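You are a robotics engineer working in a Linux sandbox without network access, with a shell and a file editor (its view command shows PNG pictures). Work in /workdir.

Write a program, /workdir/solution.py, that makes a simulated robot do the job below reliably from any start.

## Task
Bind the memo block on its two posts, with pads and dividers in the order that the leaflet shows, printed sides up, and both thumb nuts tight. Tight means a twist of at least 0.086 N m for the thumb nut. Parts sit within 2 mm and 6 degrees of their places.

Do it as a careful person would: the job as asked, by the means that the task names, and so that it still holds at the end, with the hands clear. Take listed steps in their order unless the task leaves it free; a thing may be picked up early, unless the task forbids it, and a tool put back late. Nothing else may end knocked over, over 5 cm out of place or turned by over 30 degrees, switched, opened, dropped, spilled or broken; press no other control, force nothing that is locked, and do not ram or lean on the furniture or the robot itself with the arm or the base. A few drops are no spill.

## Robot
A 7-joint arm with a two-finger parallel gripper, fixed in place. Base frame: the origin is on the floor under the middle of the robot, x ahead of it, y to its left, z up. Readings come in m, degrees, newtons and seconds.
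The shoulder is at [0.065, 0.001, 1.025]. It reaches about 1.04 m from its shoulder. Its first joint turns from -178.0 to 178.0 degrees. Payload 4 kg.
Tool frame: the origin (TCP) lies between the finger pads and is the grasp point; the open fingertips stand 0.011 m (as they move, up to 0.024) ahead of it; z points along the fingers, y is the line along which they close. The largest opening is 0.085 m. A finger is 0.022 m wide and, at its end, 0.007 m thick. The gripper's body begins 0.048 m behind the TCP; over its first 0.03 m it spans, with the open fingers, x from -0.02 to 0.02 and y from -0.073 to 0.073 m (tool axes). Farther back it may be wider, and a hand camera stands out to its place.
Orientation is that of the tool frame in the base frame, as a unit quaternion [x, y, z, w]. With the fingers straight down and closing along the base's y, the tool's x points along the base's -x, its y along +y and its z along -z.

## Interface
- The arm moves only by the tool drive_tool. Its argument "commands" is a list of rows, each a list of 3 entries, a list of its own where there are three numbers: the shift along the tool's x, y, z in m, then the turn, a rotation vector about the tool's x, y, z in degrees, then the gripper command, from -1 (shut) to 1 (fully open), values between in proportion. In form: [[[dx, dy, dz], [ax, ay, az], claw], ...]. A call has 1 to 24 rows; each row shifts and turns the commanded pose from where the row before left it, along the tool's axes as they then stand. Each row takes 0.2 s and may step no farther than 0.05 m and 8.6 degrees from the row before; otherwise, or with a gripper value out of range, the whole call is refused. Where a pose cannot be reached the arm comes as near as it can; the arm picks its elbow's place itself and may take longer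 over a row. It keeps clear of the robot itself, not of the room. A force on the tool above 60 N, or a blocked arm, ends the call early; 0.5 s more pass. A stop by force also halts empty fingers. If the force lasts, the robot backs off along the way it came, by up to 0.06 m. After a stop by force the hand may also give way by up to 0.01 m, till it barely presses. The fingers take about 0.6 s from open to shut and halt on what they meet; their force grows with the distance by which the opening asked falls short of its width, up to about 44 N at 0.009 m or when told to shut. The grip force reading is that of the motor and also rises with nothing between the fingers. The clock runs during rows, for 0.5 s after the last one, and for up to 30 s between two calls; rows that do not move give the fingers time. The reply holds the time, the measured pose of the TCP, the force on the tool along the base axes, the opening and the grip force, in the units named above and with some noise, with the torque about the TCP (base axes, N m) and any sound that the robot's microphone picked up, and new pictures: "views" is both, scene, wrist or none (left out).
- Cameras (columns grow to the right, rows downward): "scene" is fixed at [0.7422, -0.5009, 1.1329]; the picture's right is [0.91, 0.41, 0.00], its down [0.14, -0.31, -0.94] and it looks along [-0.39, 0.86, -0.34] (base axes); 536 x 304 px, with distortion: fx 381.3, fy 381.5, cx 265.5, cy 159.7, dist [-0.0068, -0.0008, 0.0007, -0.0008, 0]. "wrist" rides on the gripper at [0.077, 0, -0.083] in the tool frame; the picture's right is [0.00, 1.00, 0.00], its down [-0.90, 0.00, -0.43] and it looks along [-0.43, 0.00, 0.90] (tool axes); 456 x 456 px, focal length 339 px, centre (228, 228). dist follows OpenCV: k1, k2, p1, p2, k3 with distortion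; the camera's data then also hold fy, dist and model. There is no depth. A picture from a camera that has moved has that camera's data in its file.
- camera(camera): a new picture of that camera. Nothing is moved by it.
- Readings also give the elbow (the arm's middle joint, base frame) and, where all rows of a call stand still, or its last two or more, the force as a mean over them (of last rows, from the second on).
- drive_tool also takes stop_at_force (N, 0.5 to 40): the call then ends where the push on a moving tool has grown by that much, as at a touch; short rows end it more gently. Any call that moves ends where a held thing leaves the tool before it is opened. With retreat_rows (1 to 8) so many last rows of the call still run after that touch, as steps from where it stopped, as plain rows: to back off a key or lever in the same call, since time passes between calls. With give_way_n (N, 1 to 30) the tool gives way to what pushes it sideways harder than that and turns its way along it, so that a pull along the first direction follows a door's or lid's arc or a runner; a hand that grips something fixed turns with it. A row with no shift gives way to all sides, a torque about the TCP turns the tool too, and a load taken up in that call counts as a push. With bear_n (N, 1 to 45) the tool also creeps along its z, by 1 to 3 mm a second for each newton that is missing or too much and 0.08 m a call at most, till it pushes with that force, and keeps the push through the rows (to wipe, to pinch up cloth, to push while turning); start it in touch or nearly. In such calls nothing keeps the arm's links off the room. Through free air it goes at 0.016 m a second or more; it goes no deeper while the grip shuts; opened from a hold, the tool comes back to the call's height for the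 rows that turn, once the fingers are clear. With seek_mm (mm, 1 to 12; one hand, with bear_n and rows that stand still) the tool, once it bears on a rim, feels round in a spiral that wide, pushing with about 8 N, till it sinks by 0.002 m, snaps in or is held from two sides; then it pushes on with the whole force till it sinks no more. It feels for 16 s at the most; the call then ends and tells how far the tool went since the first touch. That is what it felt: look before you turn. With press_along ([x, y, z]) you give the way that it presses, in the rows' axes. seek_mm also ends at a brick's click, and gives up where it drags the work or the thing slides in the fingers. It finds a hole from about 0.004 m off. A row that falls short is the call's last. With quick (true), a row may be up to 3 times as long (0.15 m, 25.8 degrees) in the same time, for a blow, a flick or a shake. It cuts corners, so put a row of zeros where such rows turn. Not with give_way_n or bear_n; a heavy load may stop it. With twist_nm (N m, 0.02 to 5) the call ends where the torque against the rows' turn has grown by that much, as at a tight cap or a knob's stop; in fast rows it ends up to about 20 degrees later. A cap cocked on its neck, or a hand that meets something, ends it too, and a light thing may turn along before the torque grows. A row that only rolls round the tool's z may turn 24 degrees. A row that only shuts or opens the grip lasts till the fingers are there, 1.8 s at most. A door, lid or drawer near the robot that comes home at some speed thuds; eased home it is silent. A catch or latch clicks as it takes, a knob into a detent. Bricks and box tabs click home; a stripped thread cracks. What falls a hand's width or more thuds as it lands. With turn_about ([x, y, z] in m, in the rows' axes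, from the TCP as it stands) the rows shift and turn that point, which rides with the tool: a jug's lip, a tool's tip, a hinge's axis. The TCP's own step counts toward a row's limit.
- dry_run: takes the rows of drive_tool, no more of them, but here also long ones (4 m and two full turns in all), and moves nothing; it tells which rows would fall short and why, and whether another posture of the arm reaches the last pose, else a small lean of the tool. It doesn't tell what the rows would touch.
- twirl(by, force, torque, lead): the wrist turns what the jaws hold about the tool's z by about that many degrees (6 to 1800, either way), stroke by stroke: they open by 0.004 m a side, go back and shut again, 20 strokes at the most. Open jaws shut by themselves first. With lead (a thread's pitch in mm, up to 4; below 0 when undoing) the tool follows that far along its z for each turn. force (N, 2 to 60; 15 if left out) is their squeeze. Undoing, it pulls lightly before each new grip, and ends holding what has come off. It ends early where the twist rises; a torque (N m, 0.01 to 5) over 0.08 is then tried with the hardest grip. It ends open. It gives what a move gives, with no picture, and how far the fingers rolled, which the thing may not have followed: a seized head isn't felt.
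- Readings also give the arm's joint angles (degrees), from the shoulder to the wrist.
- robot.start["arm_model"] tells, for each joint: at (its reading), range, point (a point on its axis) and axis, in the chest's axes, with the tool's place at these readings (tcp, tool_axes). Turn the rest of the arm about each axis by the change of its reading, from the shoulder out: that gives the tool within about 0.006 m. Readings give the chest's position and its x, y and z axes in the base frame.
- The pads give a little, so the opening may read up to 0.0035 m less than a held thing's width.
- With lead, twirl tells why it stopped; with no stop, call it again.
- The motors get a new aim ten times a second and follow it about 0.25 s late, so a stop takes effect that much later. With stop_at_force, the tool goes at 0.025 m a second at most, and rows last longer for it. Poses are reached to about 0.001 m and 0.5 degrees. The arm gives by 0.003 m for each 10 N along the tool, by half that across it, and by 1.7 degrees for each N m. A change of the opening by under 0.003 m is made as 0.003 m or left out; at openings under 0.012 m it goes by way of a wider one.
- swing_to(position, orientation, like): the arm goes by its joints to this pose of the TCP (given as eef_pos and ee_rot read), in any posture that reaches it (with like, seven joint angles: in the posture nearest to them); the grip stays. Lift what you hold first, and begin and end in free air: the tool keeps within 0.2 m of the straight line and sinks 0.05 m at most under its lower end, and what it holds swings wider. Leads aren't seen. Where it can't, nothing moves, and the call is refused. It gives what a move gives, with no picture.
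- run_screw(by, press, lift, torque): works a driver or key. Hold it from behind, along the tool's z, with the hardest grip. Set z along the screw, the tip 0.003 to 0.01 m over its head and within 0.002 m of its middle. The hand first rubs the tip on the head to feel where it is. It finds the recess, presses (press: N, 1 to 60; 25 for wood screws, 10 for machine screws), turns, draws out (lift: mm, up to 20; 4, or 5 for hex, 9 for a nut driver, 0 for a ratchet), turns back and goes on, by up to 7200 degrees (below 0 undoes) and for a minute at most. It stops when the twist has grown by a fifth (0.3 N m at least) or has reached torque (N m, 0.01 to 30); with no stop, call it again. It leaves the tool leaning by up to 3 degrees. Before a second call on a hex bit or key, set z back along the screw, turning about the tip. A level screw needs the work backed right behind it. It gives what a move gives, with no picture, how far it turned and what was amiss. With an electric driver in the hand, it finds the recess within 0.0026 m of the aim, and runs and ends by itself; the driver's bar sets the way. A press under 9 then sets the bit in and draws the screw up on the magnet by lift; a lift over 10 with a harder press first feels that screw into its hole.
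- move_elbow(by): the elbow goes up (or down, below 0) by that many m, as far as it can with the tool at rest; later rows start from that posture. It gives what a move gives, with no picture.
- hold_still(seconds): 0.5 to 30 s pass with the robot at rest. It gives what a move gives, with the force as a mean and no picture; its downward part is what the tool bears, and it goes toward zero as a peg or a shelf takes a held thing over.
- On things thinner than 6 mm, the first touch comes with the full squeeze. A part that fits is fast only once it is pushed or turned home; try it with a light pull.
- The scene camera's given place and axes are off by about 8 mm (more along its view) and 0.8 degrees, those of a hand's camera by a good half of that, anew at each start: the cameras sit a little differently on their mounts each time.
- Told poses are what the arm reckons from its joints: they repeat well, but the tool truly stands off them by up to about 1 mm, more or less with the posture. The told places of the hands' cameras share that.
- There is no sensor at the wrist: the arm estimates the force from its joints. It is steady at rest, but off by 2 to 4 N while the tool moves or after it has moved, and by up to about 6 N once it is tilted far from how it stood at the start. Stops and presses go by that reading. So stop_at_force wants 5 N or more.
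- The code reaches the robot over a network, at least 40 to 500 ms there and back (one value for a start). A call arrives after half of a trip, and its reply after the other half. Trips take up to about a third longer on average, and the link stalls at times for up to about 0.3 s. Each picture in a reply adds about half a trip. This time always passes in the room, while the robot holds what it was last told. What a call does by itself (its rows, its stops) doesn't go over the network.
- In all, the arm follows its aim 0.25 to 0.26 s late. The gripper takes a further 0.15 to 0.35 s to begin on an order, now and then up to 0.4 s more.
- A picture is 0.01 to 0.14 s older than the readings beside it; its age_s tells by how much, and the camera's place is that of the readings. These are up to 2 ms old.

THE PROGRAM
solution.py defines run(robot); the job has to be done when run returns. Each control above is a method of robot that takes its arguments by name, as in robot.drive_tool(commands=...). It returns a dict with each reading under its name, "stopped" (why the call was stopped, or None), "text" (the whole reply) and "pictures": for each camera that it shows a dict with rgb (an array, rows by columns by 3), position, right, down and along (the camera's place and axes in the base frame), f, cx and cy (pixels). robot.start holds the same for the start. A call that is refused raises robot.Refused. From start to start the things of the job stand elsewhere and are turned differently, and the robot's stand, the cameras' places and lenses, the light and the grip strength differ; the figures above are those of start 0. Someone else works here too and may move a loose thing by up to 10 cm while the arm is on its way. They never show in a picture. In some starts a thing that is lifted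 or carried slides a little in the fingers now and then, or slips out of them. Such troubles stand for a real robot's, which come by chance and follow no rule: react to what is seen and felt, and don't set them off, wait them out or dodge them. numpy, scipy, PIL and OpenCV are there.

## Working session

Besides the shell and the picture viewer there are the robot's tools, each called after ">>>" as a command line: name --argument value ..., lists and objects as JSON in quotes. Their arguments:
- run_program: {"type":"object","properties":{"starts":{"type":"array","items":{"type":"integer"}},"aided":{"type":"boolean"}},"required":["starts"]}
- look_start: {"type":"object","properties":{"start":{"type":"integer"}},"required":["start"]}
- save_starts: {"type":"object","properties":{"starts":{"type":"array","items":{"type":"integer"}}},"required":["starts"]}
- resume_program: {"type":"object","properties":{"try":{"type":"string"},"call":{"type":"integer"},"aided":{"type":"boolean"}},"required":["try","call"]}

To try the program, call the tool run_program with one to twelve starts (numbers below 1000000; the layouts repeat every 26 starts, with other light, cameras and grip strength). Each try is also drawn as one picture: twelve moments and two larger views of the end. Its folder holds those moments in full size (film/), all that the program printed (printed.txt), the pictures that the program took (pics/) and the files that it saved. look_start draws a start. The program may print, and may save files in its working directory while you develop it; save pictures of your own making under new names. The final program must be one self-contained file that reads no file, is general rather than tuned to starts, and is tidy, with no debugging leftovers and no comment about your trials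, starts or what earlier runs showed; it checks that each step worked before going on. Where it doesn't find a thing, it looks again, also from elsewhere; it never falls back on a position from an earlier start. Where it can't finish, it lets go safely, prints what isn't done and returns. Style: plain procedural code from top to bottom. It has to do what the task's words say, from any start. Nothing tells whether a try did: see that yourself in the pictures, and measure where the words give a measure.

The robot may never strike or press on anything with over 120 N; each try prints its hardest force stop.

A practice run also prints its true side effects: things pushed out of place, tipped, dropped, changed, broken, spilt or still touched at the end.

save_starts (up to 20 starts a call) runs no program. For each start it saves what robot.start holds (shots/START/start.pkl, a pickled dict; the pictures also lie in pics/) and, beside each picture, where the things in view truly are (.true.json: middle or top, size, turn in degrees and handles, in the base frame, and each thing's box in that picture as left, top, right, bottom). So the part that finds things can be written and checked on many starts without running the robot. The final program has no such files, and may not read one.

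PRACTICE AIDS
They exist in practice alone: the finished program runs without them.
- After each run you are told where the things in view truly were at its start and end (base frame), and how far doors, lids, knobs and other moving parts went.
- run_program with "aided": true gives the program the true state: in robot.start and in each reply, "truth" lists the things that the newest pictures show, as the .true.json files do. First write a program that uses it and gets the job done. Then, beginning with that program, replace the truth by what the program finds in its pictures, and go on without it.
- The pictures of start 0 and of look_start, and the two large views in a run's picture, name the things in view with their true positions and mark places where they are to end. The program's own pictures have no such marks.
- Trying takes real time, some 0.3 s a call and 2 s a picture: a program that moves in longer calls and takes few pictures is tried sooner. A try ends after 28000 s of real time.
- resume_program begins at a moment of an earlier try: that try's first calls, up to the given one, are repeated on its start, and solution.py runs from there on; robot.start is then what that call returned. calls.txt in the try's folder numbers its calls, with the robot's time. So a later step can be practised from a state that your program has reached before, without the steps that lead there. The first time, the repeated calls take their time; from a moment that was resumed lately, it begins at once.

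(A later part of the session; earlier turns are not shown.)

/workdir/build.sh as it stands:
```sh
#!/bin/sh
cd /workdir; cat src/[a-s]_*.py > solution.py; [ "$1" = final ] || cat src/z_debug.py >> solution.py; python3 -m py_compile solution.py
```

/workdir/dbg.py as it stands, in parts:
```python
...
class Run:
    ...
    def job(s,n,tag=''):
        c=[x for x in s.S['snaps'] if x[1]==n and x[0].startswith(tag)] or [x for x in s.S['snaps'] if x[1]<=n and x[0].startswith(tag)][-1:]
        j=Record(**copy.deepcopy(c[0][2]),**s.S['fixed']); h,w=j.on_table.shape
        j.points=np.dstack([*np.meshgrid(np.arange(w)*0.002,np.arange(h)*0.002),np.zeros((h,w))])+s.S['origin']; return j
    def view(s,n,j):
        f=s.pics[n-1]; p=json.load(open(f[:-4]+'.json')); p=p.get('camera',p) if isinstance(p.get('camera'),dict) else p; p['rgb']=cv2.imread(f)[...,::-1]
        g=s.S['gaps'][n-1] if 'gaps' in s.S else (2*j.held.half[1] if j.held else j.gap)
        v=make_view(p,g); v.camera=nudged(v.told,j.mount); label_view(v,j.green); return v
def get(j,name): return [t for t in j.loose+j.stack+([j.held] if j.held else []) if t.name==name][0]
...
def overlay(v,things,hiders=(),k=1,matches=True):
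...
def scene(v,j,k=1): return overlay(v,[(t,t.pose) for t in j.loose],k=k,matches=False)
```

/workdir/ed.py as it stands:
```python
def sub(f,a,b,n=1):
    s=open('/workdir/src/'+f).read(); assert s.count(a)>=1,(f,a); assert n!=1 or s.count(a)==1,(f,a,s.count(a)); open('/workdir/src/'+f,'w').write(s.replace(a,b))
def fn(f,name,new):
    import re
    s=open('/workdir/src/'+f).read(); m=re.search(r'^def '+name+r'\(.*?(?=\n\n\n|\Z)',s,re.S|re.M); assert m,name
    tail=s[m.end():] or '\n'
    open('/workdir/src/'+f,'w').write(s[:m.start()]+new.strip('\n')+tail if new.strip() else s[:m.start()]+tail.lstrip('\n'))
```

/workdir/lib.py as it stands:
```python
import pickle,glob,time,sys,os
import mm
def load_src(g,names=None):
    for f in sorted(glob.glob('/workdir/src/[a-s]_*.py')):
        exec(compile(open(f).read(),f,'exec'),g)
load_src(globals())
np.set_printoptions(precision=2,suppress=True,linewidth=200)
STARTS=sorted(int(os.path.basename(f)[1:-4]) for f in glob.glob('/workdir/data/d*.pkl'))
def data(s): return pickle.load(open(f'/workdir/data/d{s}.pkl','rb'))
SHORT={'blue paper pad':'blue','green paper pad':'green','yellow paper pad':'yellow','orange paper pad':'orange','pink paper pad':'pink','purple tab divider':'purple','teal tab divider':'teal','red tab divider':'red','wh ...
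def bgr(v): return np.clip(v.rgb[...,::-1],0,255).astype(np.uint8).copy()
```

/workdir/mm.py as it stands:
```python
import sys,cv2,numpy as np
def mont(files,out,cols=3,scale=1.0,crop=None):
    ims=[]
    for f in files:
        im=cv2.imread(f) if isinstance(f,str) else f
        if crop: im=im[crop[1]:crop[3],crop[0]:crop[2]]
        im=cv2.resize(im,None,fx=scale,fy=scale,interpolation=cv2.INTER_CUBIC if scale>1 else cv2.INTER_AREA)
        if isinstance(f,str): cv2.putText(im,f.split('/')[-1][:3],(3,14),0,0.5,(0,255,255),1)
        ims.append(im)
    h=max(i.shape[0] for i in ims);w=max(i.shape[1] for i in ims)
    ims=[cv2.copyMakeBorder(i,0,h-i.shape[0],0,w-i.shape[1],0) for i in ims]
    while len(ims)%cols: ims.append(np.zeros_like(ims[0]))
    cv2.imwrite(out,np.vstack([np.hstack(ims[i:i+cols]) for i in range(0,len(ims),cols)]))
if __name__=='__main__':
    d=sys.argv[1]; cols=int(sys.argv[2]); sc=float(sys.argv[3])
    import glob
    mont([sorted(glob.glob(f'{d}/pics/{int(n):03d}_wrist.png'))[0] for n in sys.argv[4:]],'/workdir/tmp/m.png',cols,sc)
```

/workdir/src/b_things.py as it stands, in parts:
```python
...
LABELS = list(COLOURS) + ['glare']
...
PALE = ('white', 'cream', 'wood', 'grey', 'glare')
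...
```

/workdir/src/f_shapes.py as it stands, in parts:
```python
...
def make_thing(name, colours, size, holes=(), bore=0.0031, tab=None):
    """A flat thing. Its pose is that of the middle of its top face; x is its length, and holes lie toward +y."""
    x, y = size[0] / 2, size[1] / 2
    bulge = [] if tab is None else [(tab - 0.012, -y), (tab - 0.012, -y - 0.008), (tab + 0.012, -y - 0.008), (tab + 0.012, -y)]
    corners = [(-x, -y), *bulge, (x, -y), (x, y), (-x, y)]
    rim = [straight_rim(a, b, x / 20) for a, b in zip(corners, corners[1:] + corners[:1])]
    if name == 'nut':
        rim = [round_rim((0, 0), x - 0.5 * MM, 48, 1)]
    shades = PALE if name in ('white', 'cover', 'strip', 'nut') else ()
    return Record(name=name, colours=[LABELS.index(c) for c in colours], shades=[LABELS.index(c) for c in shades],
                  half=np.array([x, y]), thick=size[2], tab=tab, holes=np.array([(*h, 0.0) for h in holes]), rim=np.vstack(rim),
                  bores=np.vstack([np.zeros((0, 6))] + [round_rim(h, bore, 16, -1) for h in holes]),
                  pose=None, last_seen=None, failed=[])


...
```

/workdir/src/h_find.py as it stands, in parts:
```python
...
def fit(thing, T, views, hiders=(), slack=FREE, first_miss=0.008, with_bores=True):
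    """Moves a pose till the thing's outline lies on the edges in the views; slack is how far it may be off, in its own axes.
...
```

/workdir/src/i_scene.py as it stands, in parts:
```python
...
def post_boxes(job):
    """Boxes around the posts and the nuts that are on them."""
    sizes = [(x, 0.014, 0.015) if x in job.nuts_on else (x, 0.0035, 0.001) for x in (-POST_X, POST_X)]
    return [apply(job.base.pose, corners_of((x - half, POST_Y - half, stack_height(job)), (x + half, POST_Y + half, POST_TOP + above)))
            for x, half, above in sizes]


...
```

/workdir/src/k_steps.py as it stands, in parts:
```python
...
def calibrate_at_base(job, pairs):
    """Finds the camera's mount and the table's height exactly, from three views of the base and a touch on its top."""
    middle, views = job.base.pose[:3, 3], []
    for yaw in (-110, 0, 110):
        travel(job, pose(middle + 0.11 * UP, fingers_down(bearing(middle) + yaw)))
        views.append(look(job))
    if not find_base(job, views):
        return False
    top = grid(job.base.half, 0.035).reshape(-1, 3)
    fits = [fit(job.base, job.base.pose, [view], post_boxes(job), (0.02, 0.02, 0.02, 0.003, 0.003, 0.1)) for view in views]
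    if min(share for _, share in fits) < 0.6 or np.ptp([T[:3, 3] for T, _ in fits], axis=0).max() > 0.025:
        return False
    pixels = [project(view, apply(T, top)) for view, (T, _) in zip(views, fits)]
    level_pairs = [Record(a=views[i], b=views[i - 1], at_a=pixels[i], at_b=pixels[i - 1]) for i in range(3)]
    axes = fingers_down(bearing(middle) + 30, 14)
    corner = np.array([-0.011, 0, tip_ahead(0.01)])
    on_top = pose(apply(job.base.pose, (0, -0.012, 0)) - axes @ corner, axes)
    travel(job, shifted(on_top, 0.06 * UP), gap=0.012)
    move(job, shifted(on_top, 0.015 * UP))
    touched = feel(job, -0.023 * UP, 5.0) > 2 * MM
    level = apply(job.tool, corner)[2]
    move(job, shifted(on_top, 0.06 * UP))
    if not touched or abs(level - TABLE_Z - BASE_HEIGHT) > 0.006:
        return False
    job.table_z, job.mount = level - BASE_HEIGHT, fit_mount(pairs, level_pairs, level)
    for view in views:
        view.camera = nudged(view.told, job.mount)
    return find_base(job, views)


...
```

```bash
cd /workdir && cat > tmp/a.py <<'E'
from dbg import *
import mm
r=Run('021_start108'); ims=[]
j=r.job(35,'best_grasp'); v=r.view(35,j); ims.append(scene(v,j,1)); T=get(j,'teal').pose; print(T)
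r=Run('021_start109')
for n in (7,8,9): ims.append(cv2.imread(r.pics[n-1]))
mm.mont(ims,'tmp/m.png',4,.85)
E
python3 - < tmp/a.py; head -20 runs/021_start109/log.txt | cut -c1-200
```

```text
[[-0.72  0.64  0.27  0.28]
 [-0.69 -0.67 -0.27  0.5 ]
 [ 0.01 -0.38  0.93  0.75]
 [ 0.    0.    0.    1.  ]]
    0 v0   take_stock
    1 v0    swing (80.6 454.1 1106.7 y87.4 t40.0)
    7 v0    swing -> None 
   20 v5    ODD [51.3, -9.3, 3.5, 136.5, -3.8, -11.3, 3.9] bend -11 roll -0
   20 v6    swing (341.7 306.3 1115.4 y47.4 t20.0)
   25 v6    swing -> None 
   25 v6    find_base [   ] -> True (375.7 284.7 766.0 y2.4 t0.0)
   43 v9    find_base [  ] -> True (375.6 285.3 766.0 y2.7 t0.0)
   43 v9    calibrate_at_base [   ] -> False mount [-4.44  3.76  0.14] [-0.17  0.28  0.23] table 740.0 base (375.6 285.3 766.0 y2.7 t0.0)
   43 v9   take_stock -> False 
   43 v9   take_stock
   45 v9    swing (510.8 58.6 1106.7 y7.4 t40.0)
   51 v9    swing -> None 
   64 v14   ODD [45.7, -9.1, -1.2, 136.5, 1.5, -11.6, -1.4] bend -12 roll 0
   65 v15   swing (341.7 306.3 1115.4 y47.4 t20.0)
   69 v15   swing -> None 
   69 v15   find_base [   ] -> True (376.5 285.4 766.0 y2.0 t0.0)
   87 v18   find_base [  ] -> True (375.8 285.8 766.0 y2.6 t0.0)
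   87 v18   calibrate_at_base [   ] -> False mount [-3.52  3.96  0.73] [-0.08  0.19  0.22] table 740.0 base (375.8 285.8 766.0 y2.6 t0.0)
   87 v18  take_stock -> False 
```

View /workdir/tmp/m.png

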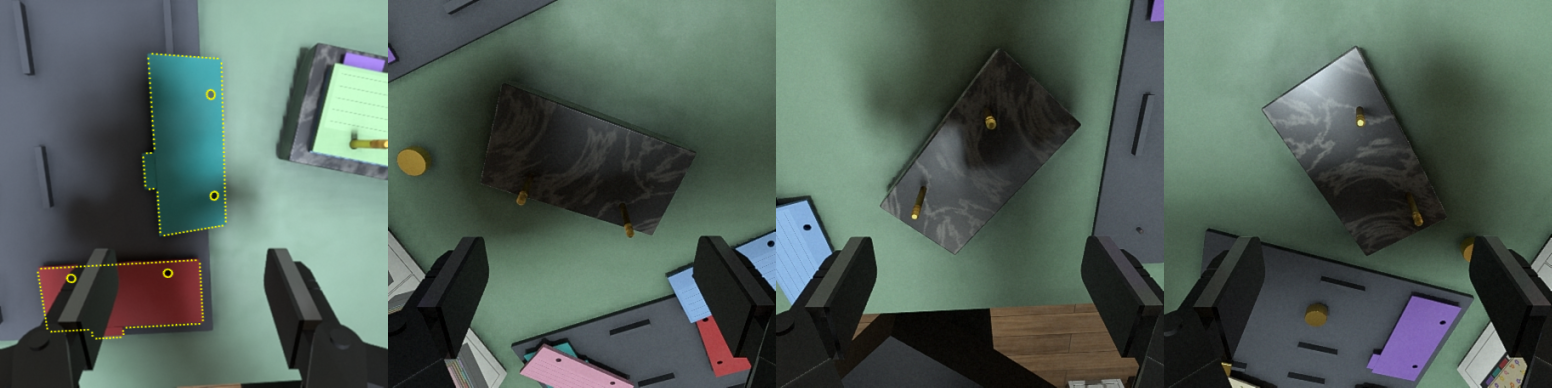

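```bash
cd /workdir && cat > tmp/a.py <<'E'
from dbg import *
import mm
r=Run('021_start109'); ims=[]
j=Record(**copy.deepcopy([x for x in r.S['snaps'] if x[1]==9][0][2])); 
for n in (7,8,9):
    v=r.view(n,j); T,sh=fit(j.base,j.base.pose,[v],post_boxes(j),(0.02,0.02,0.02,0.003,0.003,0.1)); print(sh,T[:3,3]*1000)
    ims.append(overlay(v,[(j.base,T)],k=1))
    lab=v.odds.argmax(0); pal=np.array([(0,120,0),(128,128,128),(255,255,255),(40,80,130),(255,150,80),(120,255,120),(0,255,255),(0,140,255),(200,150,255),(200,0,150),(160,160,0),(0,0,255),(190,230,240),(0,170,200),(255,0,255)],np.uint8)
    ims.append((pal[lab]*(v.odds.max(0)/255.)[...,None]).astype(np.uint8))
mm.mont(ims[::2]+ims[1::2],'tmp/m.png',3,1)
E
python3 - < tmp/a.py
```

```text
0.5982142857142857 [375.61 284.73 765.61]
0.9508196721311475 [375.48 284.92 765.23]
0.9491525423728814 [376.57 285.22 764.74]
```

View /workdir/tmp/m.png

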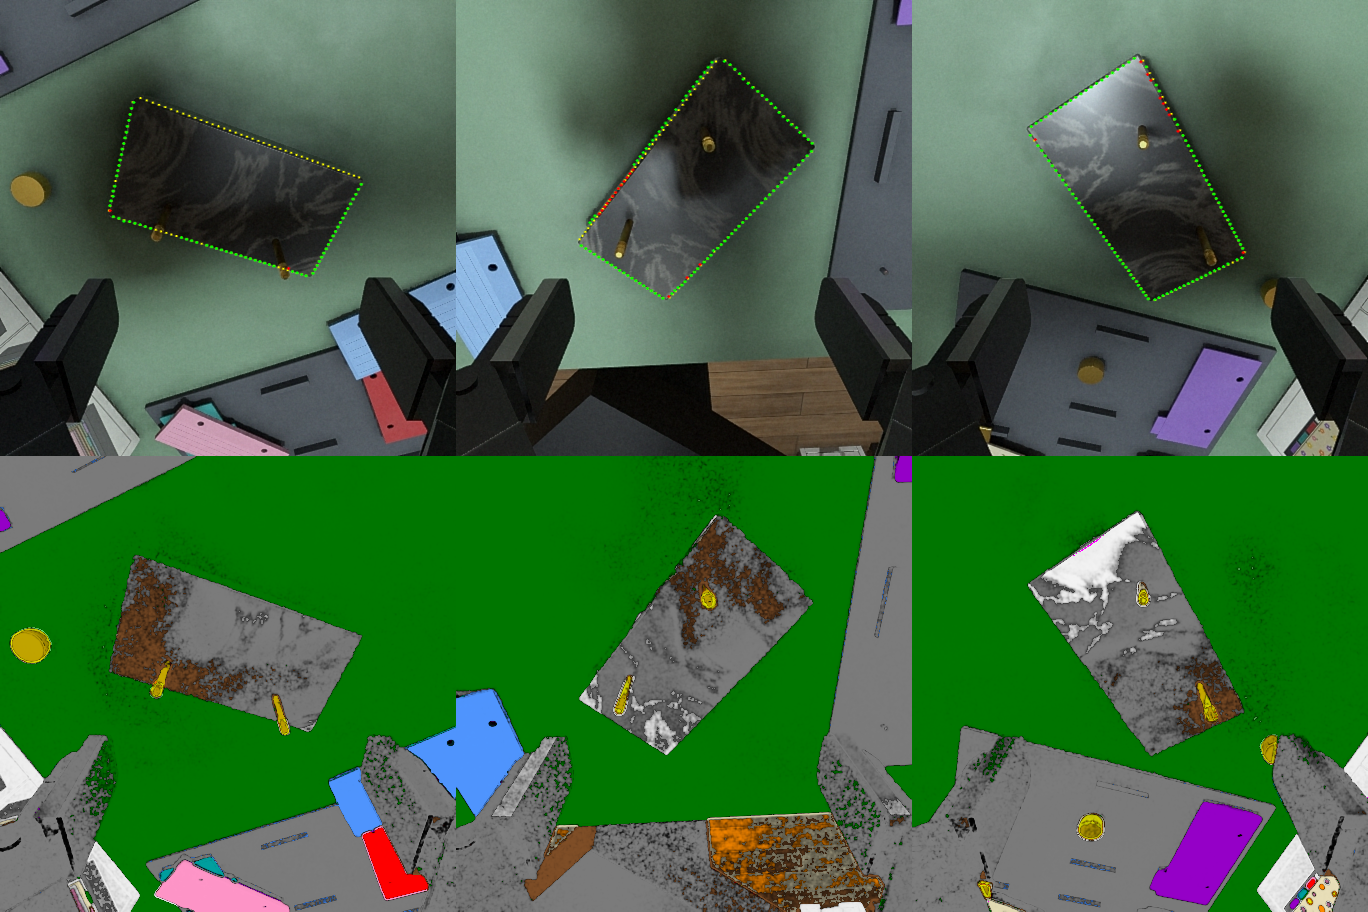

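```bash
cd /workdir && python3 - <<'E'
from ed import *
sub('k_steps.py',"for _, share in fits) < 0.6 or","for _, share in fits) < 0.4 or")
sub('f_shapes.py',"('white', 'cover', 'strip', 'nut') else","('white', 'cover', 'strip', 'nut', 'base') else")
E
cat truth.py | head -30; cat lib.py | head -30; ls shots/1 shots/1/pics data | head -70 | tr '\n' ' '
```

```text
import json,pickle
def truth(s):
    T={}
    for c in ['scene','wrist']:
        for t in json.load(open(f'/workdir/shots/{s}/pics/000_{c}.true.json'))['things']:
            T[(t['name'],tuple(t['centre']))]=t
    return [t for k,t in sorted(T.items())]
import pickle,glob,time,sys,os
import mm
def load_src(g,names=None):
    for f in sorted(glob.glob('/workdir/src/[a-s]_*.py')):
        exec(compile(open(f).read(),f,'exec'),g)
load_src(globals())
np.set_printoptions(precision=2,suppress=True,linewidth=200)
STARTS=sorted(int(os.path.basename(f)[1:-4]) for f in glob.glob('/workdir/data/d*.pkl'))
def data(s): return pickle.load(open(f'/workdir/data/d{s}.pkl','rb'))
SHORT={'blue paper pad':'blue','green paper pad':'green','yellow paper pad':'yellow','orange paper pad':'orange','pink paper pad':'pink','purple tab divider':'purple','teal tab divider':'teal','red tab divider':'red','white tab divider':'white','floral memo cover':'cover','brass binding strip':'strip','thumb nut':'nut','memo block base':'base'}
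def bgr(v): return np.clip(v.rgb[...,::-1],0,255).astype(np.uint8).copy()
data: d104.pkl d105.pkl d107.pkl d109.pkl d112.pkl d113.pkl d116.pkl d118.pkl d122.pkl d123.pkl d129.pkl mech12.pkl mech12b.pkl mech12c.pkl  shots/1: pics start.pkl  shots/1/pics: 000_scene.json 000_scene.png 000_scene.true.json 000_wrist.json 000_wrist.png 000_wrist.true.json 
```

>>> run_program --starts '[105,109,112,113,116,118,123,129]'

```text
start 105: the program ran to its end; ended at 469 s after 328 calls; force stops 0; side effects: none; picture: runs/022_start105/film.png
truly, at the start (base frame, m): memo block base middle [0.453, 0.47, 0.773], turned 84.0 degrees; blue paper pad middle [0.334, 0.578, 0.755], turned -45.0 degrees; purple tab divider middle [0.695, 0.31, 0.754], turned -42.0 degrees; green paper pad middle [0.087, 0.645, 0.75], turned -57.0 degrees; teal tab divider middle [0.397, 0.64, 0.754], turned -45.0 degrees; yellow paper pad middle [0.566, 0.366, 0.742], turned -75.0 degrees; red tab divider middle [0.267, 0.51, 0.754], turned -45.0 degrees; orange paper pad middle [0.33, 0.779, 0.75], turned -11.0 degrees; white tab divider middle [0.807, 0.21, 0.754], turned -42.0 degrees; pink paper pad middle [0.221, 0.554, 0.757], turned 99.0 degrees; floral memo cover middle [0.792, 0.055, 0.749], turned 142.0 degrees; brass binding strip middle [0.688, 0.076, 0.754], turned -42.0 degrees; thumb nut middle [0.592, 0.094, 0.748], turned 3.0 degrees; thumb nut middle [0.466, 0.301, 0.746], turned 152.0 degrees; pad board middle [0.281, 0.631, 0.746], turned -45.0 degrees
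truly, at the end (base frame, m): memo block base middle [0.453, 0.47, 0.773], turned 84.0 degrees; blue paper pad middle [0.451, 0.47, 0.768], turned 85.0 degrees; purple tab divider middle [0.455, 0.469, 0.771], turned 85.0 degrees; green paper pad middle [0.451, 0.47, 0.774], turned 84.0 degrees; teal tab divider middle [0.454, 0.469, 0.777], turned 84.0 degrees; yellow paper pad middle [0.451, 0.47, 0.78], turned 84.0 degrees; red tab divider middle [0.455, 0.47, 0.783], turned 84.0 degrees; orange paper pad middle [0.33, 0.779, 0.75], turned -11.0 degrees; white tab divider middle [0.807, 0.21, 0.754], turned -42.0 degrees; pink paper pad middle [0.328, 0.412, 0.742], turned 45.0 degrees; floral memo cover middle [0.792, 0.055, 0.749], turned 142.0 degrees; brass binding strip middle [0.688, 0.076, 0.754], turned -42.0 degrees; thumb nut middle [0.592, 0.094, 0.748], turned 3.0 degrees; thumb nut middle [0.466, 0.301, 0.746], turned 152.0 degrees
no grasp orange
no grasp orange
no grasp orange
no grasp orange
no grasp orange
no grasp orange
no grasp orange
no grasp orange
no grasp orange
no grasp orange
no grasp orange
no grasp orange
no grasp orange
no grasp orange
Not done: orange, white, pink, cover, strip, nut, nut
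stack 6 nuts 0 views 70 cpu 40

start 109: the program ran to its end; ended at 135 s after 63 calls; force stops 0; side effects: none; picture: runs/022_start109/film.png
truly, at the start (base frame, m): memo block base middle [0.375, 0.285, 0.773], turned 3.0 degrees; blue paper pad middle [0.201, 0.334, 0.751], turned -129.0 degrees; purple tab divider middle [0.574, 0.237, 0.754], turned -46.0 degrees; green paper pad middle [0.025, 0.597, 0.75], turned 15.0 degrees; teal tab divider middle [0.291, 0.534, 0.754], turned -45.0 degrees; yellow paper pad middle [0.597, -0.053, 0.751], turned -160.0 degrees; red tab divider middle [0.161, 0.404, 0.754], turned -45.0 degrees; orange paper pad middle [0.329, 0.717, 0.742], turned -86.0 degrees; white tab divider middle [0.679, 0.13, 0.754], turned -46.0 degrees; pink paper pad middle [0.287, 0.523, 0.757], turned 168.0 degrees; floral memo cover middle [0.538, 0.012, 0.756], turned -151.0 degrees; brass binding strip middle [0.549, 0.004, 0.754], turned -46.0 degrees; thumb nut middle [0.498, 0.334, 0.746], turned -64.0 degrees; thumb nut middle [0.495, 0.171, 0.752], turned -129.0 degrees; pad board middle [0.175, 0.525, 0.746], turned -45.0 degrees; memo block leaflet middle [0.576, 0.48, 0.873], turned -45.0 degrees
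truly, at the end (base frame, m): memo block base middle [0.375, 0.285, 0.773], turned 3.0 degrees; blue paper pad middle [0.201, 0.334, 0.751], turned -129.0 degrees; purple tab divider middle [0.574, 0.237, 0.754], turned -46.0 degrees; green paper pad middle [0.025, 0.597, 0.75], turned 15.0 degrees; teal tab divider middle [0.291, 0.534, 0.754], turned -45.0 degrees; yellow paper pad middle [0.597, -0.053, 0.751], turned -160.0 degrees; red tab divider middle [0.161, 0.404, 0.754], turned -45.0 degrees; orange paper pad middle [0.329, 0.717, 0.742], turned -86.0 degrees; white tab divider middle [0.679, 0.13, 0.754], turned -46.0 degrees; pink paper pad middle [0.287, 0.523, 0.757], turned 168.0 degrees; floral memo cover middle [0.538, 0.012, 0.756], turned -151.0 degrees; brass binding strip middle [0.549, 0.004, 0.754], turned -46.0 degrees; thumb nut middle [0.498, 0.334, 0.746], turned -64.0 degrees; thumb nut middle [0.495, 0.171, 0.752], turned -129.0 degrees; memo block leaflet middle [0.576, 0.48, 0.873], turned -45.0 degrees; cover board middle [0.563, 0.122, 0.746], turned -46.0 degrees
Not done: the leaflet or the base was not found.
stack 0 nuts 0 views 27 cpu 15

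start 112: the program ran to its end; ended at 154 s after 63 calls; force stops 0; side effects: none; picture: runs/022_start112/film.png
truly, at the start (base frame, m): memo block base middle [0.477, 0.356, 0.773], turned -143.0 degrees; blue paper pad middle [0.207, 0.692, 0.754], turned -125.0 degrees; purple tab divider middle [0.672, 0.253, 0.754], turned -44.0 degrees; green paper pad middle [0.161, 0.531, 0.754], turned 132.0 degrees; teal tab divider middle [0.366, 0.586, 0.754], turned -39.0 degrees; yellow paper pad middle [0.621, 0.231, 0.756], turned -6.0 degrees; red tab divider middle [0.25, 0.444, 0.754], turned -40.0 degrees; orange paper pad middle [0.324, 0.653, 0.756], turned 22.0 degrees; white tab divider middle [0.779, 0.148, 0.754], turned -44.0 degrees; pink paper pad middle [0.297, 0.376, 0.75], turned -140.0 degrees; floral memo cover middle [0.733, -0.011, 0.749], turned 97.0 degrees; brass binding strip middle [0.653, 0.019, 0.754], turned -44.0 degrees; thumb nut middle [0.578, 0.428, 0.746], turned -7.0 degrees; thumb nut middle [0.929, 0.237, 0.746], turned 95.0 degrees; cover board middle [0.664, 0.137, 0.746], turned -44.0 degrees
truly, at the end (base frame, m): memo block base middle [0.477, 0.356, 0.773], turned -143.0 degrees; blue paper pad middle [0.207, 0.692, 0.754], turned -125.0 degrees; purple tab divider middle [0.672, 0.253, 0.754], turned -44.0 degrees; green paper pad middle [0.161, 0.531, 0.754], turned 132.0 degrees; teal tab divider middle [0.366, 0.586, 0.754], turned -39.0 degrees; yellow paper pad middle [0.621, 0.231, 0.756], turned -6.0 degrees; red tab divider middle [0.25, 0.444, 0.754], turned -40.0 degrees; orange paper pad middle [0.324, 0.653, 0.756], turned 22.0 degrees; white tab divider middle [0.779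, 0.148, 0.754], turned -44.0 degrees; pink paper pad middle [0.297, 0.376, 0.75], turned -140.0 degrees; floral memo cover middle [0.733, -0.011, 0.749], turned 97.0 degrees; brass binding strip middle [0.653, 0.019, 0.754], turned -44.0 degrees; thumb nut middle [0.578, 0.428, 0.746], turned -7.0 degrees; thumb nut middle [0.929, 0.237, 0.746], turned 95.0 degrees; memo block leaflet middle [0.639, 0.568, 0.873], turned -43.0 degrees; cover board middle [0.664, 0.137, 0.746], turned -44.0 degrees
Not done: the leaflet or the base was not found.
stack 0 nuts 0 views 27 cpu 15

start 113: the program ran to its end; ended at 138 s after 63 calls; force stops 0; side effects: none; picture: runs/022_start113/film.png
truly, at the start (base frame, m): memo block base middle [0.458, 0.417, 0.773], turned 8.0 degrees; blue paper pad middle [0.276, 0.738, 0.747], turned -161.0 degrees; purple tab divider middle [0.64, 0.326, 0.754], turned -45.0 degrees; green paper pad middle [0.027, 0.62, 0.752], turned 150.0 degrees; teal tab divider middle [0.33, 0.593, 0.754], turned -49.0 degrees; yellow paper pad middle [0.781, 0.36, 0.742], turned 95.0 degrees; red tab divider middle [0.192, 0.472, 0.754], turned -49.0 degrees; orange paper pad middle [0.21, 0.467, 0.757], turned 135.0 degrees; white tab divider middle [0.746, 0.22, 0.754], turned -45.0 degrees; pink paper pad middle [0.141, 0.662, 0.754], turned -36.0 degrees; floral memo cover middle [0.567, 0.312, 0.753], turned 143.0 degrees; brass binding strip middle [0.619, 0.093, 0.754], turned -45.0 degrees; thumb nut middle [0.571, 0.046, 0.746], turned -124.0 degrees; thumb nut middle [0.396, 0.301, 0.746], turned -5.0 degrees; cover board middle [0.631, 0.211, 0.746], turned -45.0 degrees
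truly, at the end (base frame, m): memo block base middle [0.458, 0.417, 0.773], turned 8.0 degrees; blue paper pad middle [0.276, 0.738, 0.747], turned -161.0 degrees; purple tab divider middle [0.64, 0.326, 0.754], turned -45.0 degrees; green paper pad middle [0.027, 0.62, 0.752], turned 150.0 degrees; teal tab divider middle [0.33, 0.593, 0.754], turned -49.0 degrees; yellow paper pad middle [0.781, 0.36, 0.742], turned 95.0 degrees; red tab divider middle [0.192, 0.472, 0.754], turned -49.0 degrees; orange paper pad middle [0.21, 0.467, 0.757], turned 135.0 degrees; white tab divider middle [0.746, 0.22, 0.754], turned -45.0 degrees; pink paper pad middle [0.141, 0.662, 0.754], turned -36.0 degrees; floral memo cover middle [0.567, 0.312, 0.753], turned 143.0 degrees; brass binding strip middle [0.619, 0.093, 0.754], turned -45.0 degrees; thumb nut middle [0.571, 0.046, 0.746], turned -124.0 degrees; thumb nut middle [0.396, 0.301, 0.746], turned -5.0 degrees; memo block leaflet middle [0.592, 0.609, 0.873], turned -46.0 degrees; cover board middle [0.631, 0.211, 0.746], turned -45.0 degrees
Not done: the leaflet or the base was not found.
stack 0 nuts 0 views 27 cpu 15

start 116: the program ran to its end; ended at 138 s after 65 calls; force stops 0; side effects: none; picture: runs/022_start116/film.png
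truly, at the start (base frame, m): memo block base middle [0.555, 0.416, 0.773], turned -24.0 degrees; blue paper pad middle [0.345, 0.845, 0.742], turned 110.0 degrees; purple tab divider middle [0.711, 0.326, 0.754], turned -45.0 degrees; green paper pad middle [0.089, 0.676, 0.752], turned 160.0 degrees; teal tab divider middle [0.376, 0.636, 0.754], turned -49.0 degrees; yellow paper pad middle [0.793, 0.296, 0.754], turned 123.0 degrees; red tab divider middle [0.238, 0.515, 0.754], turned -49.0 degrees; orange paper pad middle [0.459, 0.537, 0.742], turned -168.0 degrees; white tab divider middle [0.816, 0.22, 0.754], turned -46.0 degrees; pink paper pad middle [0.328, 0.459, 0.751], turned 145.0 degrees; floral memo cover middle [0.778, 0.028, 0.745], turned -160.0 degrees; brass binding strip middle [0.689, 0.092, 0.754], turned -45.0 degrees; thumb nut middle [0.515, 0.202, 0.75], turned 30.0 degrees; thumb nut middle [0.492, 0.267, 0.746], turned 98.0 degrees
truly, at the end (base frame, m): memo block base middle [0.555, 0.416, 0.773], turned -24.0 degrees; blue paper pad middle [0.345, 0.845, 0.742], turned 110.0 degrees; purple tab divider middle [0.711, 0.326, 0.754], turned -45.0 degrees; green paper pad middle [0.089, 0.676, 0.752], turned 160.0 degrees; teal tab divider middle [0.376, 0.636, 0.754], turned -49.0 degrees; yellow paper pad middle [0.793, 0.296, 0.754], turned 123.0 degrees; red tab divider middle [0.238, 0.515, 0.754], turned -49.0 degrees; orange paper pad middle [0.459, 0.537, 0.742], turned -168.0 degrees; white tab divider middle [0.816, 0.22, 0.754], turned -46.0 degrees; pink paper pad middle [0.328, 0.459, 0.751], turned 145.0 degrees; floral memo cover middle [0.778, 0.028, 0.745], turned -160.0 degrees; brass binding strip middle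 [0.689, 0.092, 0.754], turned -45.0 degrees; thumb nut middle [0.515, 0.202, 0.75], turned 30.0 degrees; thumb nut middle [0.492, 0.267, 0.746], turned 98.0 degrees; memo block leaflet middle [0.677, 0.608, 0.873], turned -45.0 degrees; cover board middle [0.701, 0.21, 0.746], turned -45.0 degrees
Not done: the leaflet or the base was not found.
stack 0 nuts 0 views 27 cpu 15

start 118: the program ran to its end; ended at 1468 s after 941 calls; force stops 0; side effects: none; picture: runs/022_start118/film.png
truly, at the start (base frame, m): memo block base middle [0.593, 0.428, 0.773], turned -46.0 degrees; blue paper pad middle [0.467, 0.487, 0.742], turned 50.0 degrees; purple tab divider middle [0.764, 0.283, 0.754], turned -46.0 degrees; green paper pad middle [0.151, 0.643, 0.753], turned -126.0 degrees; teal tab divider middle [0.407, 0.575, 0.754], turned -52.0 degrees; yellow paper pad middle [0.523, 0.305, 0.742], turned 38.0 degrees; red tab divider middle [0.261, 0.461, 0.759], turned -52.0 degrees; orange paper pad middle [0.309, 0.773, 0.749], turned 166.0 degrees; white tab divider middle [0.869, 0.175, 0.754], turned -46.0 degrees; pink paper pad middle [0.22, 0.469, 0.754], turned -141.0 degrees; floral memo cover middle [0.749, 0.03, 0.756], turned -145.0 degrees; brass binding strip middle [0.74, 0.05, 0.754], turned -46.0 degrees; thumb nut middle [0.376, 0.389, 0.746], turned -116.0 degrees; thumb nut middle [0.617, 0.07, 0.746], turned 85.0 degrees; pad board middle [0.291, 0.58, 0.746], turned -52.0 degrees
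truly, at the end (base frame, m): memo block base middle [0.588, 0.423, 0.773], turned -47.0 degrees; blue paper pad middle [0.589, 0.424, 0.768], turned -47.0 degrees; purple tab divider middle [0.586, 0.422, 0.771], turned -47.0 degrees; green paper pad middle [0.589, 0.424, 0.774], turned -47.0 degrees; teal tab divider middle [0.587, 0.421, 0.777], turned -46.0 degrees; yellow paper pad middle [0.523, 0.305, 0.742], turned 38.0 degrees; red tab divider middle [0.261, 0.461, 0.759], turned -52.0 degrees; orange paper pad middle [0.309, 0.773, 0.749], turned 166.0 degrees; white tab divider middle [0.869, 0.175, 0.754], turned -46.0 degrees; pink paper pad middle [0.22, 0.469, 0.754], turned -141.0 degrees; floral memo cover middle [0.749, 0.03, 0.756], turned -145.0 degrees; brass binding strip middle [0.74, 0.05, 0.754], turned -46.0 degrees; thumb nut middle [0.376, 0.389, 0.746], turned -116.0 degrees; thumb nut middle [0.617, 0.07, 0.746], turned 85.0 degrees
no grasp teal
no grasp teal
no grasp teal
no grasp teal
no grasp teal
no grasp teal
no grasp teal
no grasp teal
no grasp teal
no grasp teal
no grasp teal
no grasp teal
no grasp teal
Not done: teal, yellow, red, orange, white, pink, cover, strip, nut, nut
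stack 3 nuts 0 views 163 cpu 68

start 123: the program ran to its end; ended at 252 s after 160 calls; force stops 0; side effects: none; picture: runs/022_start123/film.png
truly, at the start (base frame, m): memo block base middle [0.411, 0.363, 0.773], turned -75.0 degrees; blue paper pad middle [0.286, 0.508, 0.754], turned -88.0 degrees; purple tab divider middle [0.568, 0.243, 0.754], turned -46.0 degrees; green paper pad middle [0.068, 0.449, 0.753], turned 111.0 degrees; teal tab divider middle [0.246, 0.573, 0.754], turned -49.0 degrees; yellow paper pad middle [0.477, 0.046, 0.753], turned 53.0 degrees; red tab divider middle [0.106, 0.452, 0.758], turned -49.0 degrees; orange paper pad middle [0.207, 0.667, 0.754], turned -105.0 degrees; white tab divider middle [0.672, 0.135, 0.754], turned -46.0 degrees; pink paper pad middle [0.22, 0.33, 0.742], turned 111.0 degrees; floral memo cover middle [0.68, 0.058, 0.754], turned -35.0 degrees; brass binding strip middle [0.542, 0.01, 0.754], turned -46.0 degrees; thumb nut middle [0.734, 0.264, 0.746], turned 128.0 degrees; thumb nut middle [0.382, 0.07, 0.746], turned 37.0 degrees; pad board middle [0.13, 0.572, 0.746], turned -49.0 degrees
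truly, at the end (base frame, m): memo block base middle [0.411, 0.363, 0.773], turned -75.0 degrees; blue paper pad middle [0.413, 0.365, 0.768], turned -75.0 degrees; purple tab divider middle [0.409, 0.363, 0.771], turned -75.0 degrees; green paper pad middle [0.068, 0.449, 0.753], turned 111.0 degrees; teal tab divider middle [0.245, 0.573, 0.754], turned -50.0 degrees; yellow paper pad middle [0.477, 0.046, 0.753], turned 53.0 degrees; red tab divider middle [0.106, 0.452, 0.758], turned -49.0 degrees; orange paper pad middle [0.207, 0.667, 0.754], turned -105.0 degrees; white tab divider middle [0.672, 0.135, 0.754], turned -46.0 degrees; pink paper pad middle [0.22, 0.33, 0.742], turned 111.0 degrees; floral memo cover middle [0.68, 0.058, 0.754], turned -35.0 degrees; brass binding strip middle [0.542, 0.01, 0.754], turned -46.0 degrees; thumb nut middle [0.734, 0.264, 0.746], turned 128.0 degrees; thumb nut middle [0.382, 0.07, 0.746], turned 37.0 degrees; memo block leaflet middle [0.572, 0.503, 0.873], turned -44.0 degrees; cover board middle [0.556, 0.128, 0.746], turned -46.0 degrees
no grasp green
no grasp green
no grasp green
no grasp green
no grasp green
no grasp green
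no grasp green
no grasp green
no grasp green
no grasp green
no grasp green
no grasp green
no grasp green
no grasp green
Not done: green, teal, yellow, red, orange, white, pink, cover, strip, nut, nut
stack 2 nuts 0 views 46 cpu 38

start 129: the program ran to its end; ended at 656 s after 356 calls; force stops 0; side effects: none; picture: runs/022_start129/film.png
truly, at the start (base frame, m): memo block base middle [0.472, 0.457, 0.773], turned -19.0 degrees; blue paper pad middle [0.378, 0.306, 0.742], turned 139.0 degrees; purple tab divider middle [0.637, 0.304, 0.754], turned -46.0 degrees; green paper pad middle [0.339, 0.565, 0.757], turned 109.0 degrees; teal tab divider middle [0.35, 0.584, 0.754], turned -46.0 degrees; yellow paper pad middle [0.588, 0.288, 0.754], turned 72.0 degrees; red tab divider middle [0.218, 0.455, 0.754], turned -46.0 degrees; orange paper pad middle [0.26, 0.743, 0.751], turned 159.0 degrees; white tab divider middle [0.742, 0.197, 0.754], turned -46.0 degrees; pink paper pad middle [0.132, 0.681, 0.752], turned -32.0 degrees; floral memo cover middle [0.681, 0.269, 0.756], turned -72.0 degrees; brass binding strip middle [0.614, 0.071, 0.754], turned -46.0 degrees; thumb nut middle [0.528, 0.104, 0.752], turned -161.0 degrees; thumb nut middle [0.877, 0.259, 0.746], turned 40.0 degrees; pad board middle [0.234, 0.576, 0.746], turned -46.0 degrees
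truly, at the end (base frame, m): memo block base middle [0.472, 0.457, 0.773], turned -19.0 degrees; blue paper pad middle [0.472, 0.46, 0.768], turned -19.0 degrees; purple tab divider middle [0.471, 0.456, 0.771], turned -19.0 degrees; green paper pad middle [0.472, 0.46, 0.774], turned -19.0 degrees; teal tab divider middle [0.471, 0.455, 0.777], turned -19.0 degrees; yellow paper pad middle [0.473, 0.459, 0.78], turned -19.0 degrees; red tab divider middle [0.471, 0.456, 0.783], turned -19.0 degrees; orange paper pad middle [0.26, 0.744, 0.751], turned 159.0 degrees; white tab divider middle [0.743, 0.197, 0.754], turned -46.0 degrees; pink paper pad middle [0.132, 0.681, 0.752], turned -32.0 degrees; floral memo cover middle [0.354, 0.371, 0.741], turned -60.0 degrees; brass binding strip middle [0.614, 0.071, 0.754], turned -46.0 degrees; thumb nut middle [0.528, 0.104, 0.752], turned -161.0 degrees; thumb nut middle [0.877, 0.259, 0.746], turned 40.0 degrees
no grasp orange
no grasp orange
no grasp orange
no grasp orange
no grasp orange
no grasp orange
no grasp orange
no grasp orange
no grasp orange
no grasp orange
no grasp orange
no grasp orange
no grasp orange
no grasp orange
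Not done: orange, white, pink, cover, strip, nut, nut
stack 6 nuts 0 views 76 cpu 46
```

```bash
cd /workdir && ./build.sh; cat > tmp/a.py <<'E'
from dbg import *
import mm
ims=[]
for s in (112,113,116):
  r=Run('022_start%d'%s)
  j=Record(**copy.deepcopy([x for x in r.S['snaps'] if x[1]==9][0][2])); j.base.shades=[LABELS.index(c) for c in PALE]
  for n in (7,8,9):
    v=r.view(n,j); T,sh=fit(j.base,j.base.pose,[v],post_boxes(j),(0.02,0.02,0.02,0.003,0.003,0.1)); print(s,round(sh,2),T[:3,3]*1000)
    ims.append(overlay(v,[(j.base,T)],k=1))
mm.mont(ims,'tmp/m.png',3,.8)
E
python3 - < tmp/a.py; for s in 112 113 116; do sed -n 7,10p runs/022_start$s/log.txt | cut -c1-170; done; N=22 ./show.sh 118; N=4 ./show.sh 123 129 105
```

```text
112 0.6 [476.46 354.77 763.42]
112 0.99 [477.73 355.12 764.34]
112 0.62 [476.84 355.93 763.95]
113 0.61 [458.5  415.31 765.33]
113 0.94 [459.34 415.98 765.83]
113 0.76 [459.7  416.04 763.82]
116 0.57 [557.05 417.7  766.16]
116 0.81 [552.1  416.15 765.64]
116 0.93 [556.91 411.67 764.15]
   31 v6    find_base [   ] -> True (477.9 354.4 766.0 y-143.1 t0.0)
   51 v9    find_base [  ] -> True (478.2 355.0 766.0 y-143.2 t0.0)
   51 v9    calibrate_at_base [   ] -> False mount [ 3.76 -0.82  0.94] [-0.    0.23  0.09] table 740.0 base (478.2 355.0 766.0 y-143.2 t0.0)
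   51 v9   take_stock -> False 
   28 v6    find_base [   ] -> True (458.4 414.7 766.0 y7.8 t0.0)
   46 v9    find_base [  ] -> True (459.3 416.2 766.0 y7.9 t0.0)
   46 v9    calibrate_at_base [   ] -> False mount [3.15 1.51 9.95] [ 0.03 -0.25  0.18] table 740.0 base (459.3 416.2 766.0 y7.9 t0.0)
   46 v9   take_stock -> False 
   25 v6    find_base [   ] -> True (551.4 415.3 766.0 y-23.9 t0.0)
   44 v9    find_base [  ] -> False (551.4 415.3 766.0 y-23.9 t0.0)
   44 v9    calibrate_at_base [   ] -> False mount [-5.08  0.38  0.86] [ 0.04  0.03 -0.24] table 740.0 base (551.4 415.3 766.0 y-23.9 t0.0)
   44 v9   take_stock -> False 
== runs/022_start118
   62 v9   feel  -> 7.80m touch z792.0
  101 v13  refit_held  -> 3.22m (6.1 -0.8 24.1 y-0.0 t17.8) gap52.0 F20 sh0.43 0.88
  122 v15  refit_held  -> 2.18m (6.2 -0.8 23.4 y0.0 t15.4) gap52.0 F20 sh0.58 0.92
  148 v17  ease_down (584.3 436.5 837.4 y-46.3 t15.4) -> 7.83m of 10.5 miss [-0.03 -0.55 -0.31 -0.82] F[0.3, 0.0, 2.7]
  172 v20  ease_down (584.4 436.7 837.4 y-46.6 t15.4) -> 8.03m of 10.5 miss [-0.44 -0.07 -0.56 -0.18] F[2.9, 2.3, 2.7]
  175 v21  parking_pose blue -> (456.4 395.0 764.9 y-45.1 t15.4)
  180 v22  refit_held  -> 3.01m (5.9 -0.7 24.5 y0.1 t18.4) gap52.0 F19 sh0.47 0.87
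  186 v22  thread_on -> False
  207 v25  refit_held  -> 3.49m (-4.9 -0.8 19.6 y0.1 t14.5) gap52.0 F19 sh0.35 0.83
  233 v27  ease_down (592.8 427.5 836.7 y-46.7 t14.5) -> 8.49m of 10.5 miss [-0.35 -0.26 -0.25 -0.17] F[0.9, 0.2, 4.1]
  272 v32  is_seated blue -> [True False] flat0.84 free1.00 off0.3 shows0.99 tilt0.5 dz-1.7 base (592.7 427.2 766.0 y-45.9 t0.0)
  280 v32  feel  -> 1.90m  z794.1
  282 v32  press_down -> None
  285 v33  is_seated blue -> [True False] flat0.84 free1.00 off0.4 shows0.98 tilt0.5 dz-1.8 base (592.7 427.2 766.0 y-45.9 t0.0)
  285 v33  thread_on -> False
  349 v38  ease_down (593.4 427.3 836.6 y-46.3 t14.4) -> 7.96m of 10.5 miss [-0.28 -0.3  -0.29 -0.31] F[0.4, 0.1, 3.2]
  376 v41  ease_down (592.9 427.4 836.6 y-45.5 t13.3) -> 8.81m of 10.5 miss [-0.25 -0.31 -0.44 -0.5 ] F[0.7, 2.1, 2.5]
  397 v44  ease_down (592.5 426.9 836.6 y-45.4 t13.3) -> 7.68m of 10.5 miss [0.2  0.2  0.06 0.07] F[-0.8, -1.0, 5.8]
  401 v45  parking_pose blue -> (465.7 386.2 763.3 y-44.5 t13.1)
  412 v46  thread_on -> False
  438 v49  refit_held  -> 3.73m (-5.2 -0.8 19.6 y-0.1 t14.5) gap52.0 F20 sh0.38 0.84
  482 v53  is_seated blue -> [True False] flat0.84 free1.00 off1.3 shows0.99 tilt0.5 dz-1.6 base (591.4 426.6 766.0 y-45.8 t0.0) 
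..107
== runs/022_start123
   43 v9   calibrate_at_base [   ] -> False mount [ 2.01 -5.23  0.66] [-0.06  0.37  0.29] table 740.0 base (411.1 363.9 766.0 y-74.5 t0.0)
   43 v9   take_stock -> False
   64 v14  ODD [50.2, -9.4, 6.6, 136.5, -6.7, -11.2, 7.1] bend -11 roll 0
   96 v18  feel  -> 7.90m touch z792.1 
..46
== runs/022_start129
   64 v9   feel  -> 8.10m touch z791.7
  146 v17  lying_on purple -> [yellow cover]
  178 v20  parking_pose yellow -> (451.6 323.1 762.0 y75.3 t14.1)
  188 v21  pick_up -> False gap61.9 F0 
..54
== runs/022_start105
  173 v24  best_grasp green -> plan(spin180 lean14 shift0 depth1.3 cost4.7 roll33 direct) (86.3 643.5 751.1 y-56.8 t19.4) sh0.99
  308 v40  refit_held  -> 2.08m (-5.4 0.0 17.8 y0.1 t15.6) gap52.1 F24 sh0.64 0.95
  341 v45  lying_on red -> [pink]
  360 v48  parking_pose pink -> (329.4 412.6 764.1 y45.1 t13.7) 
..47
```

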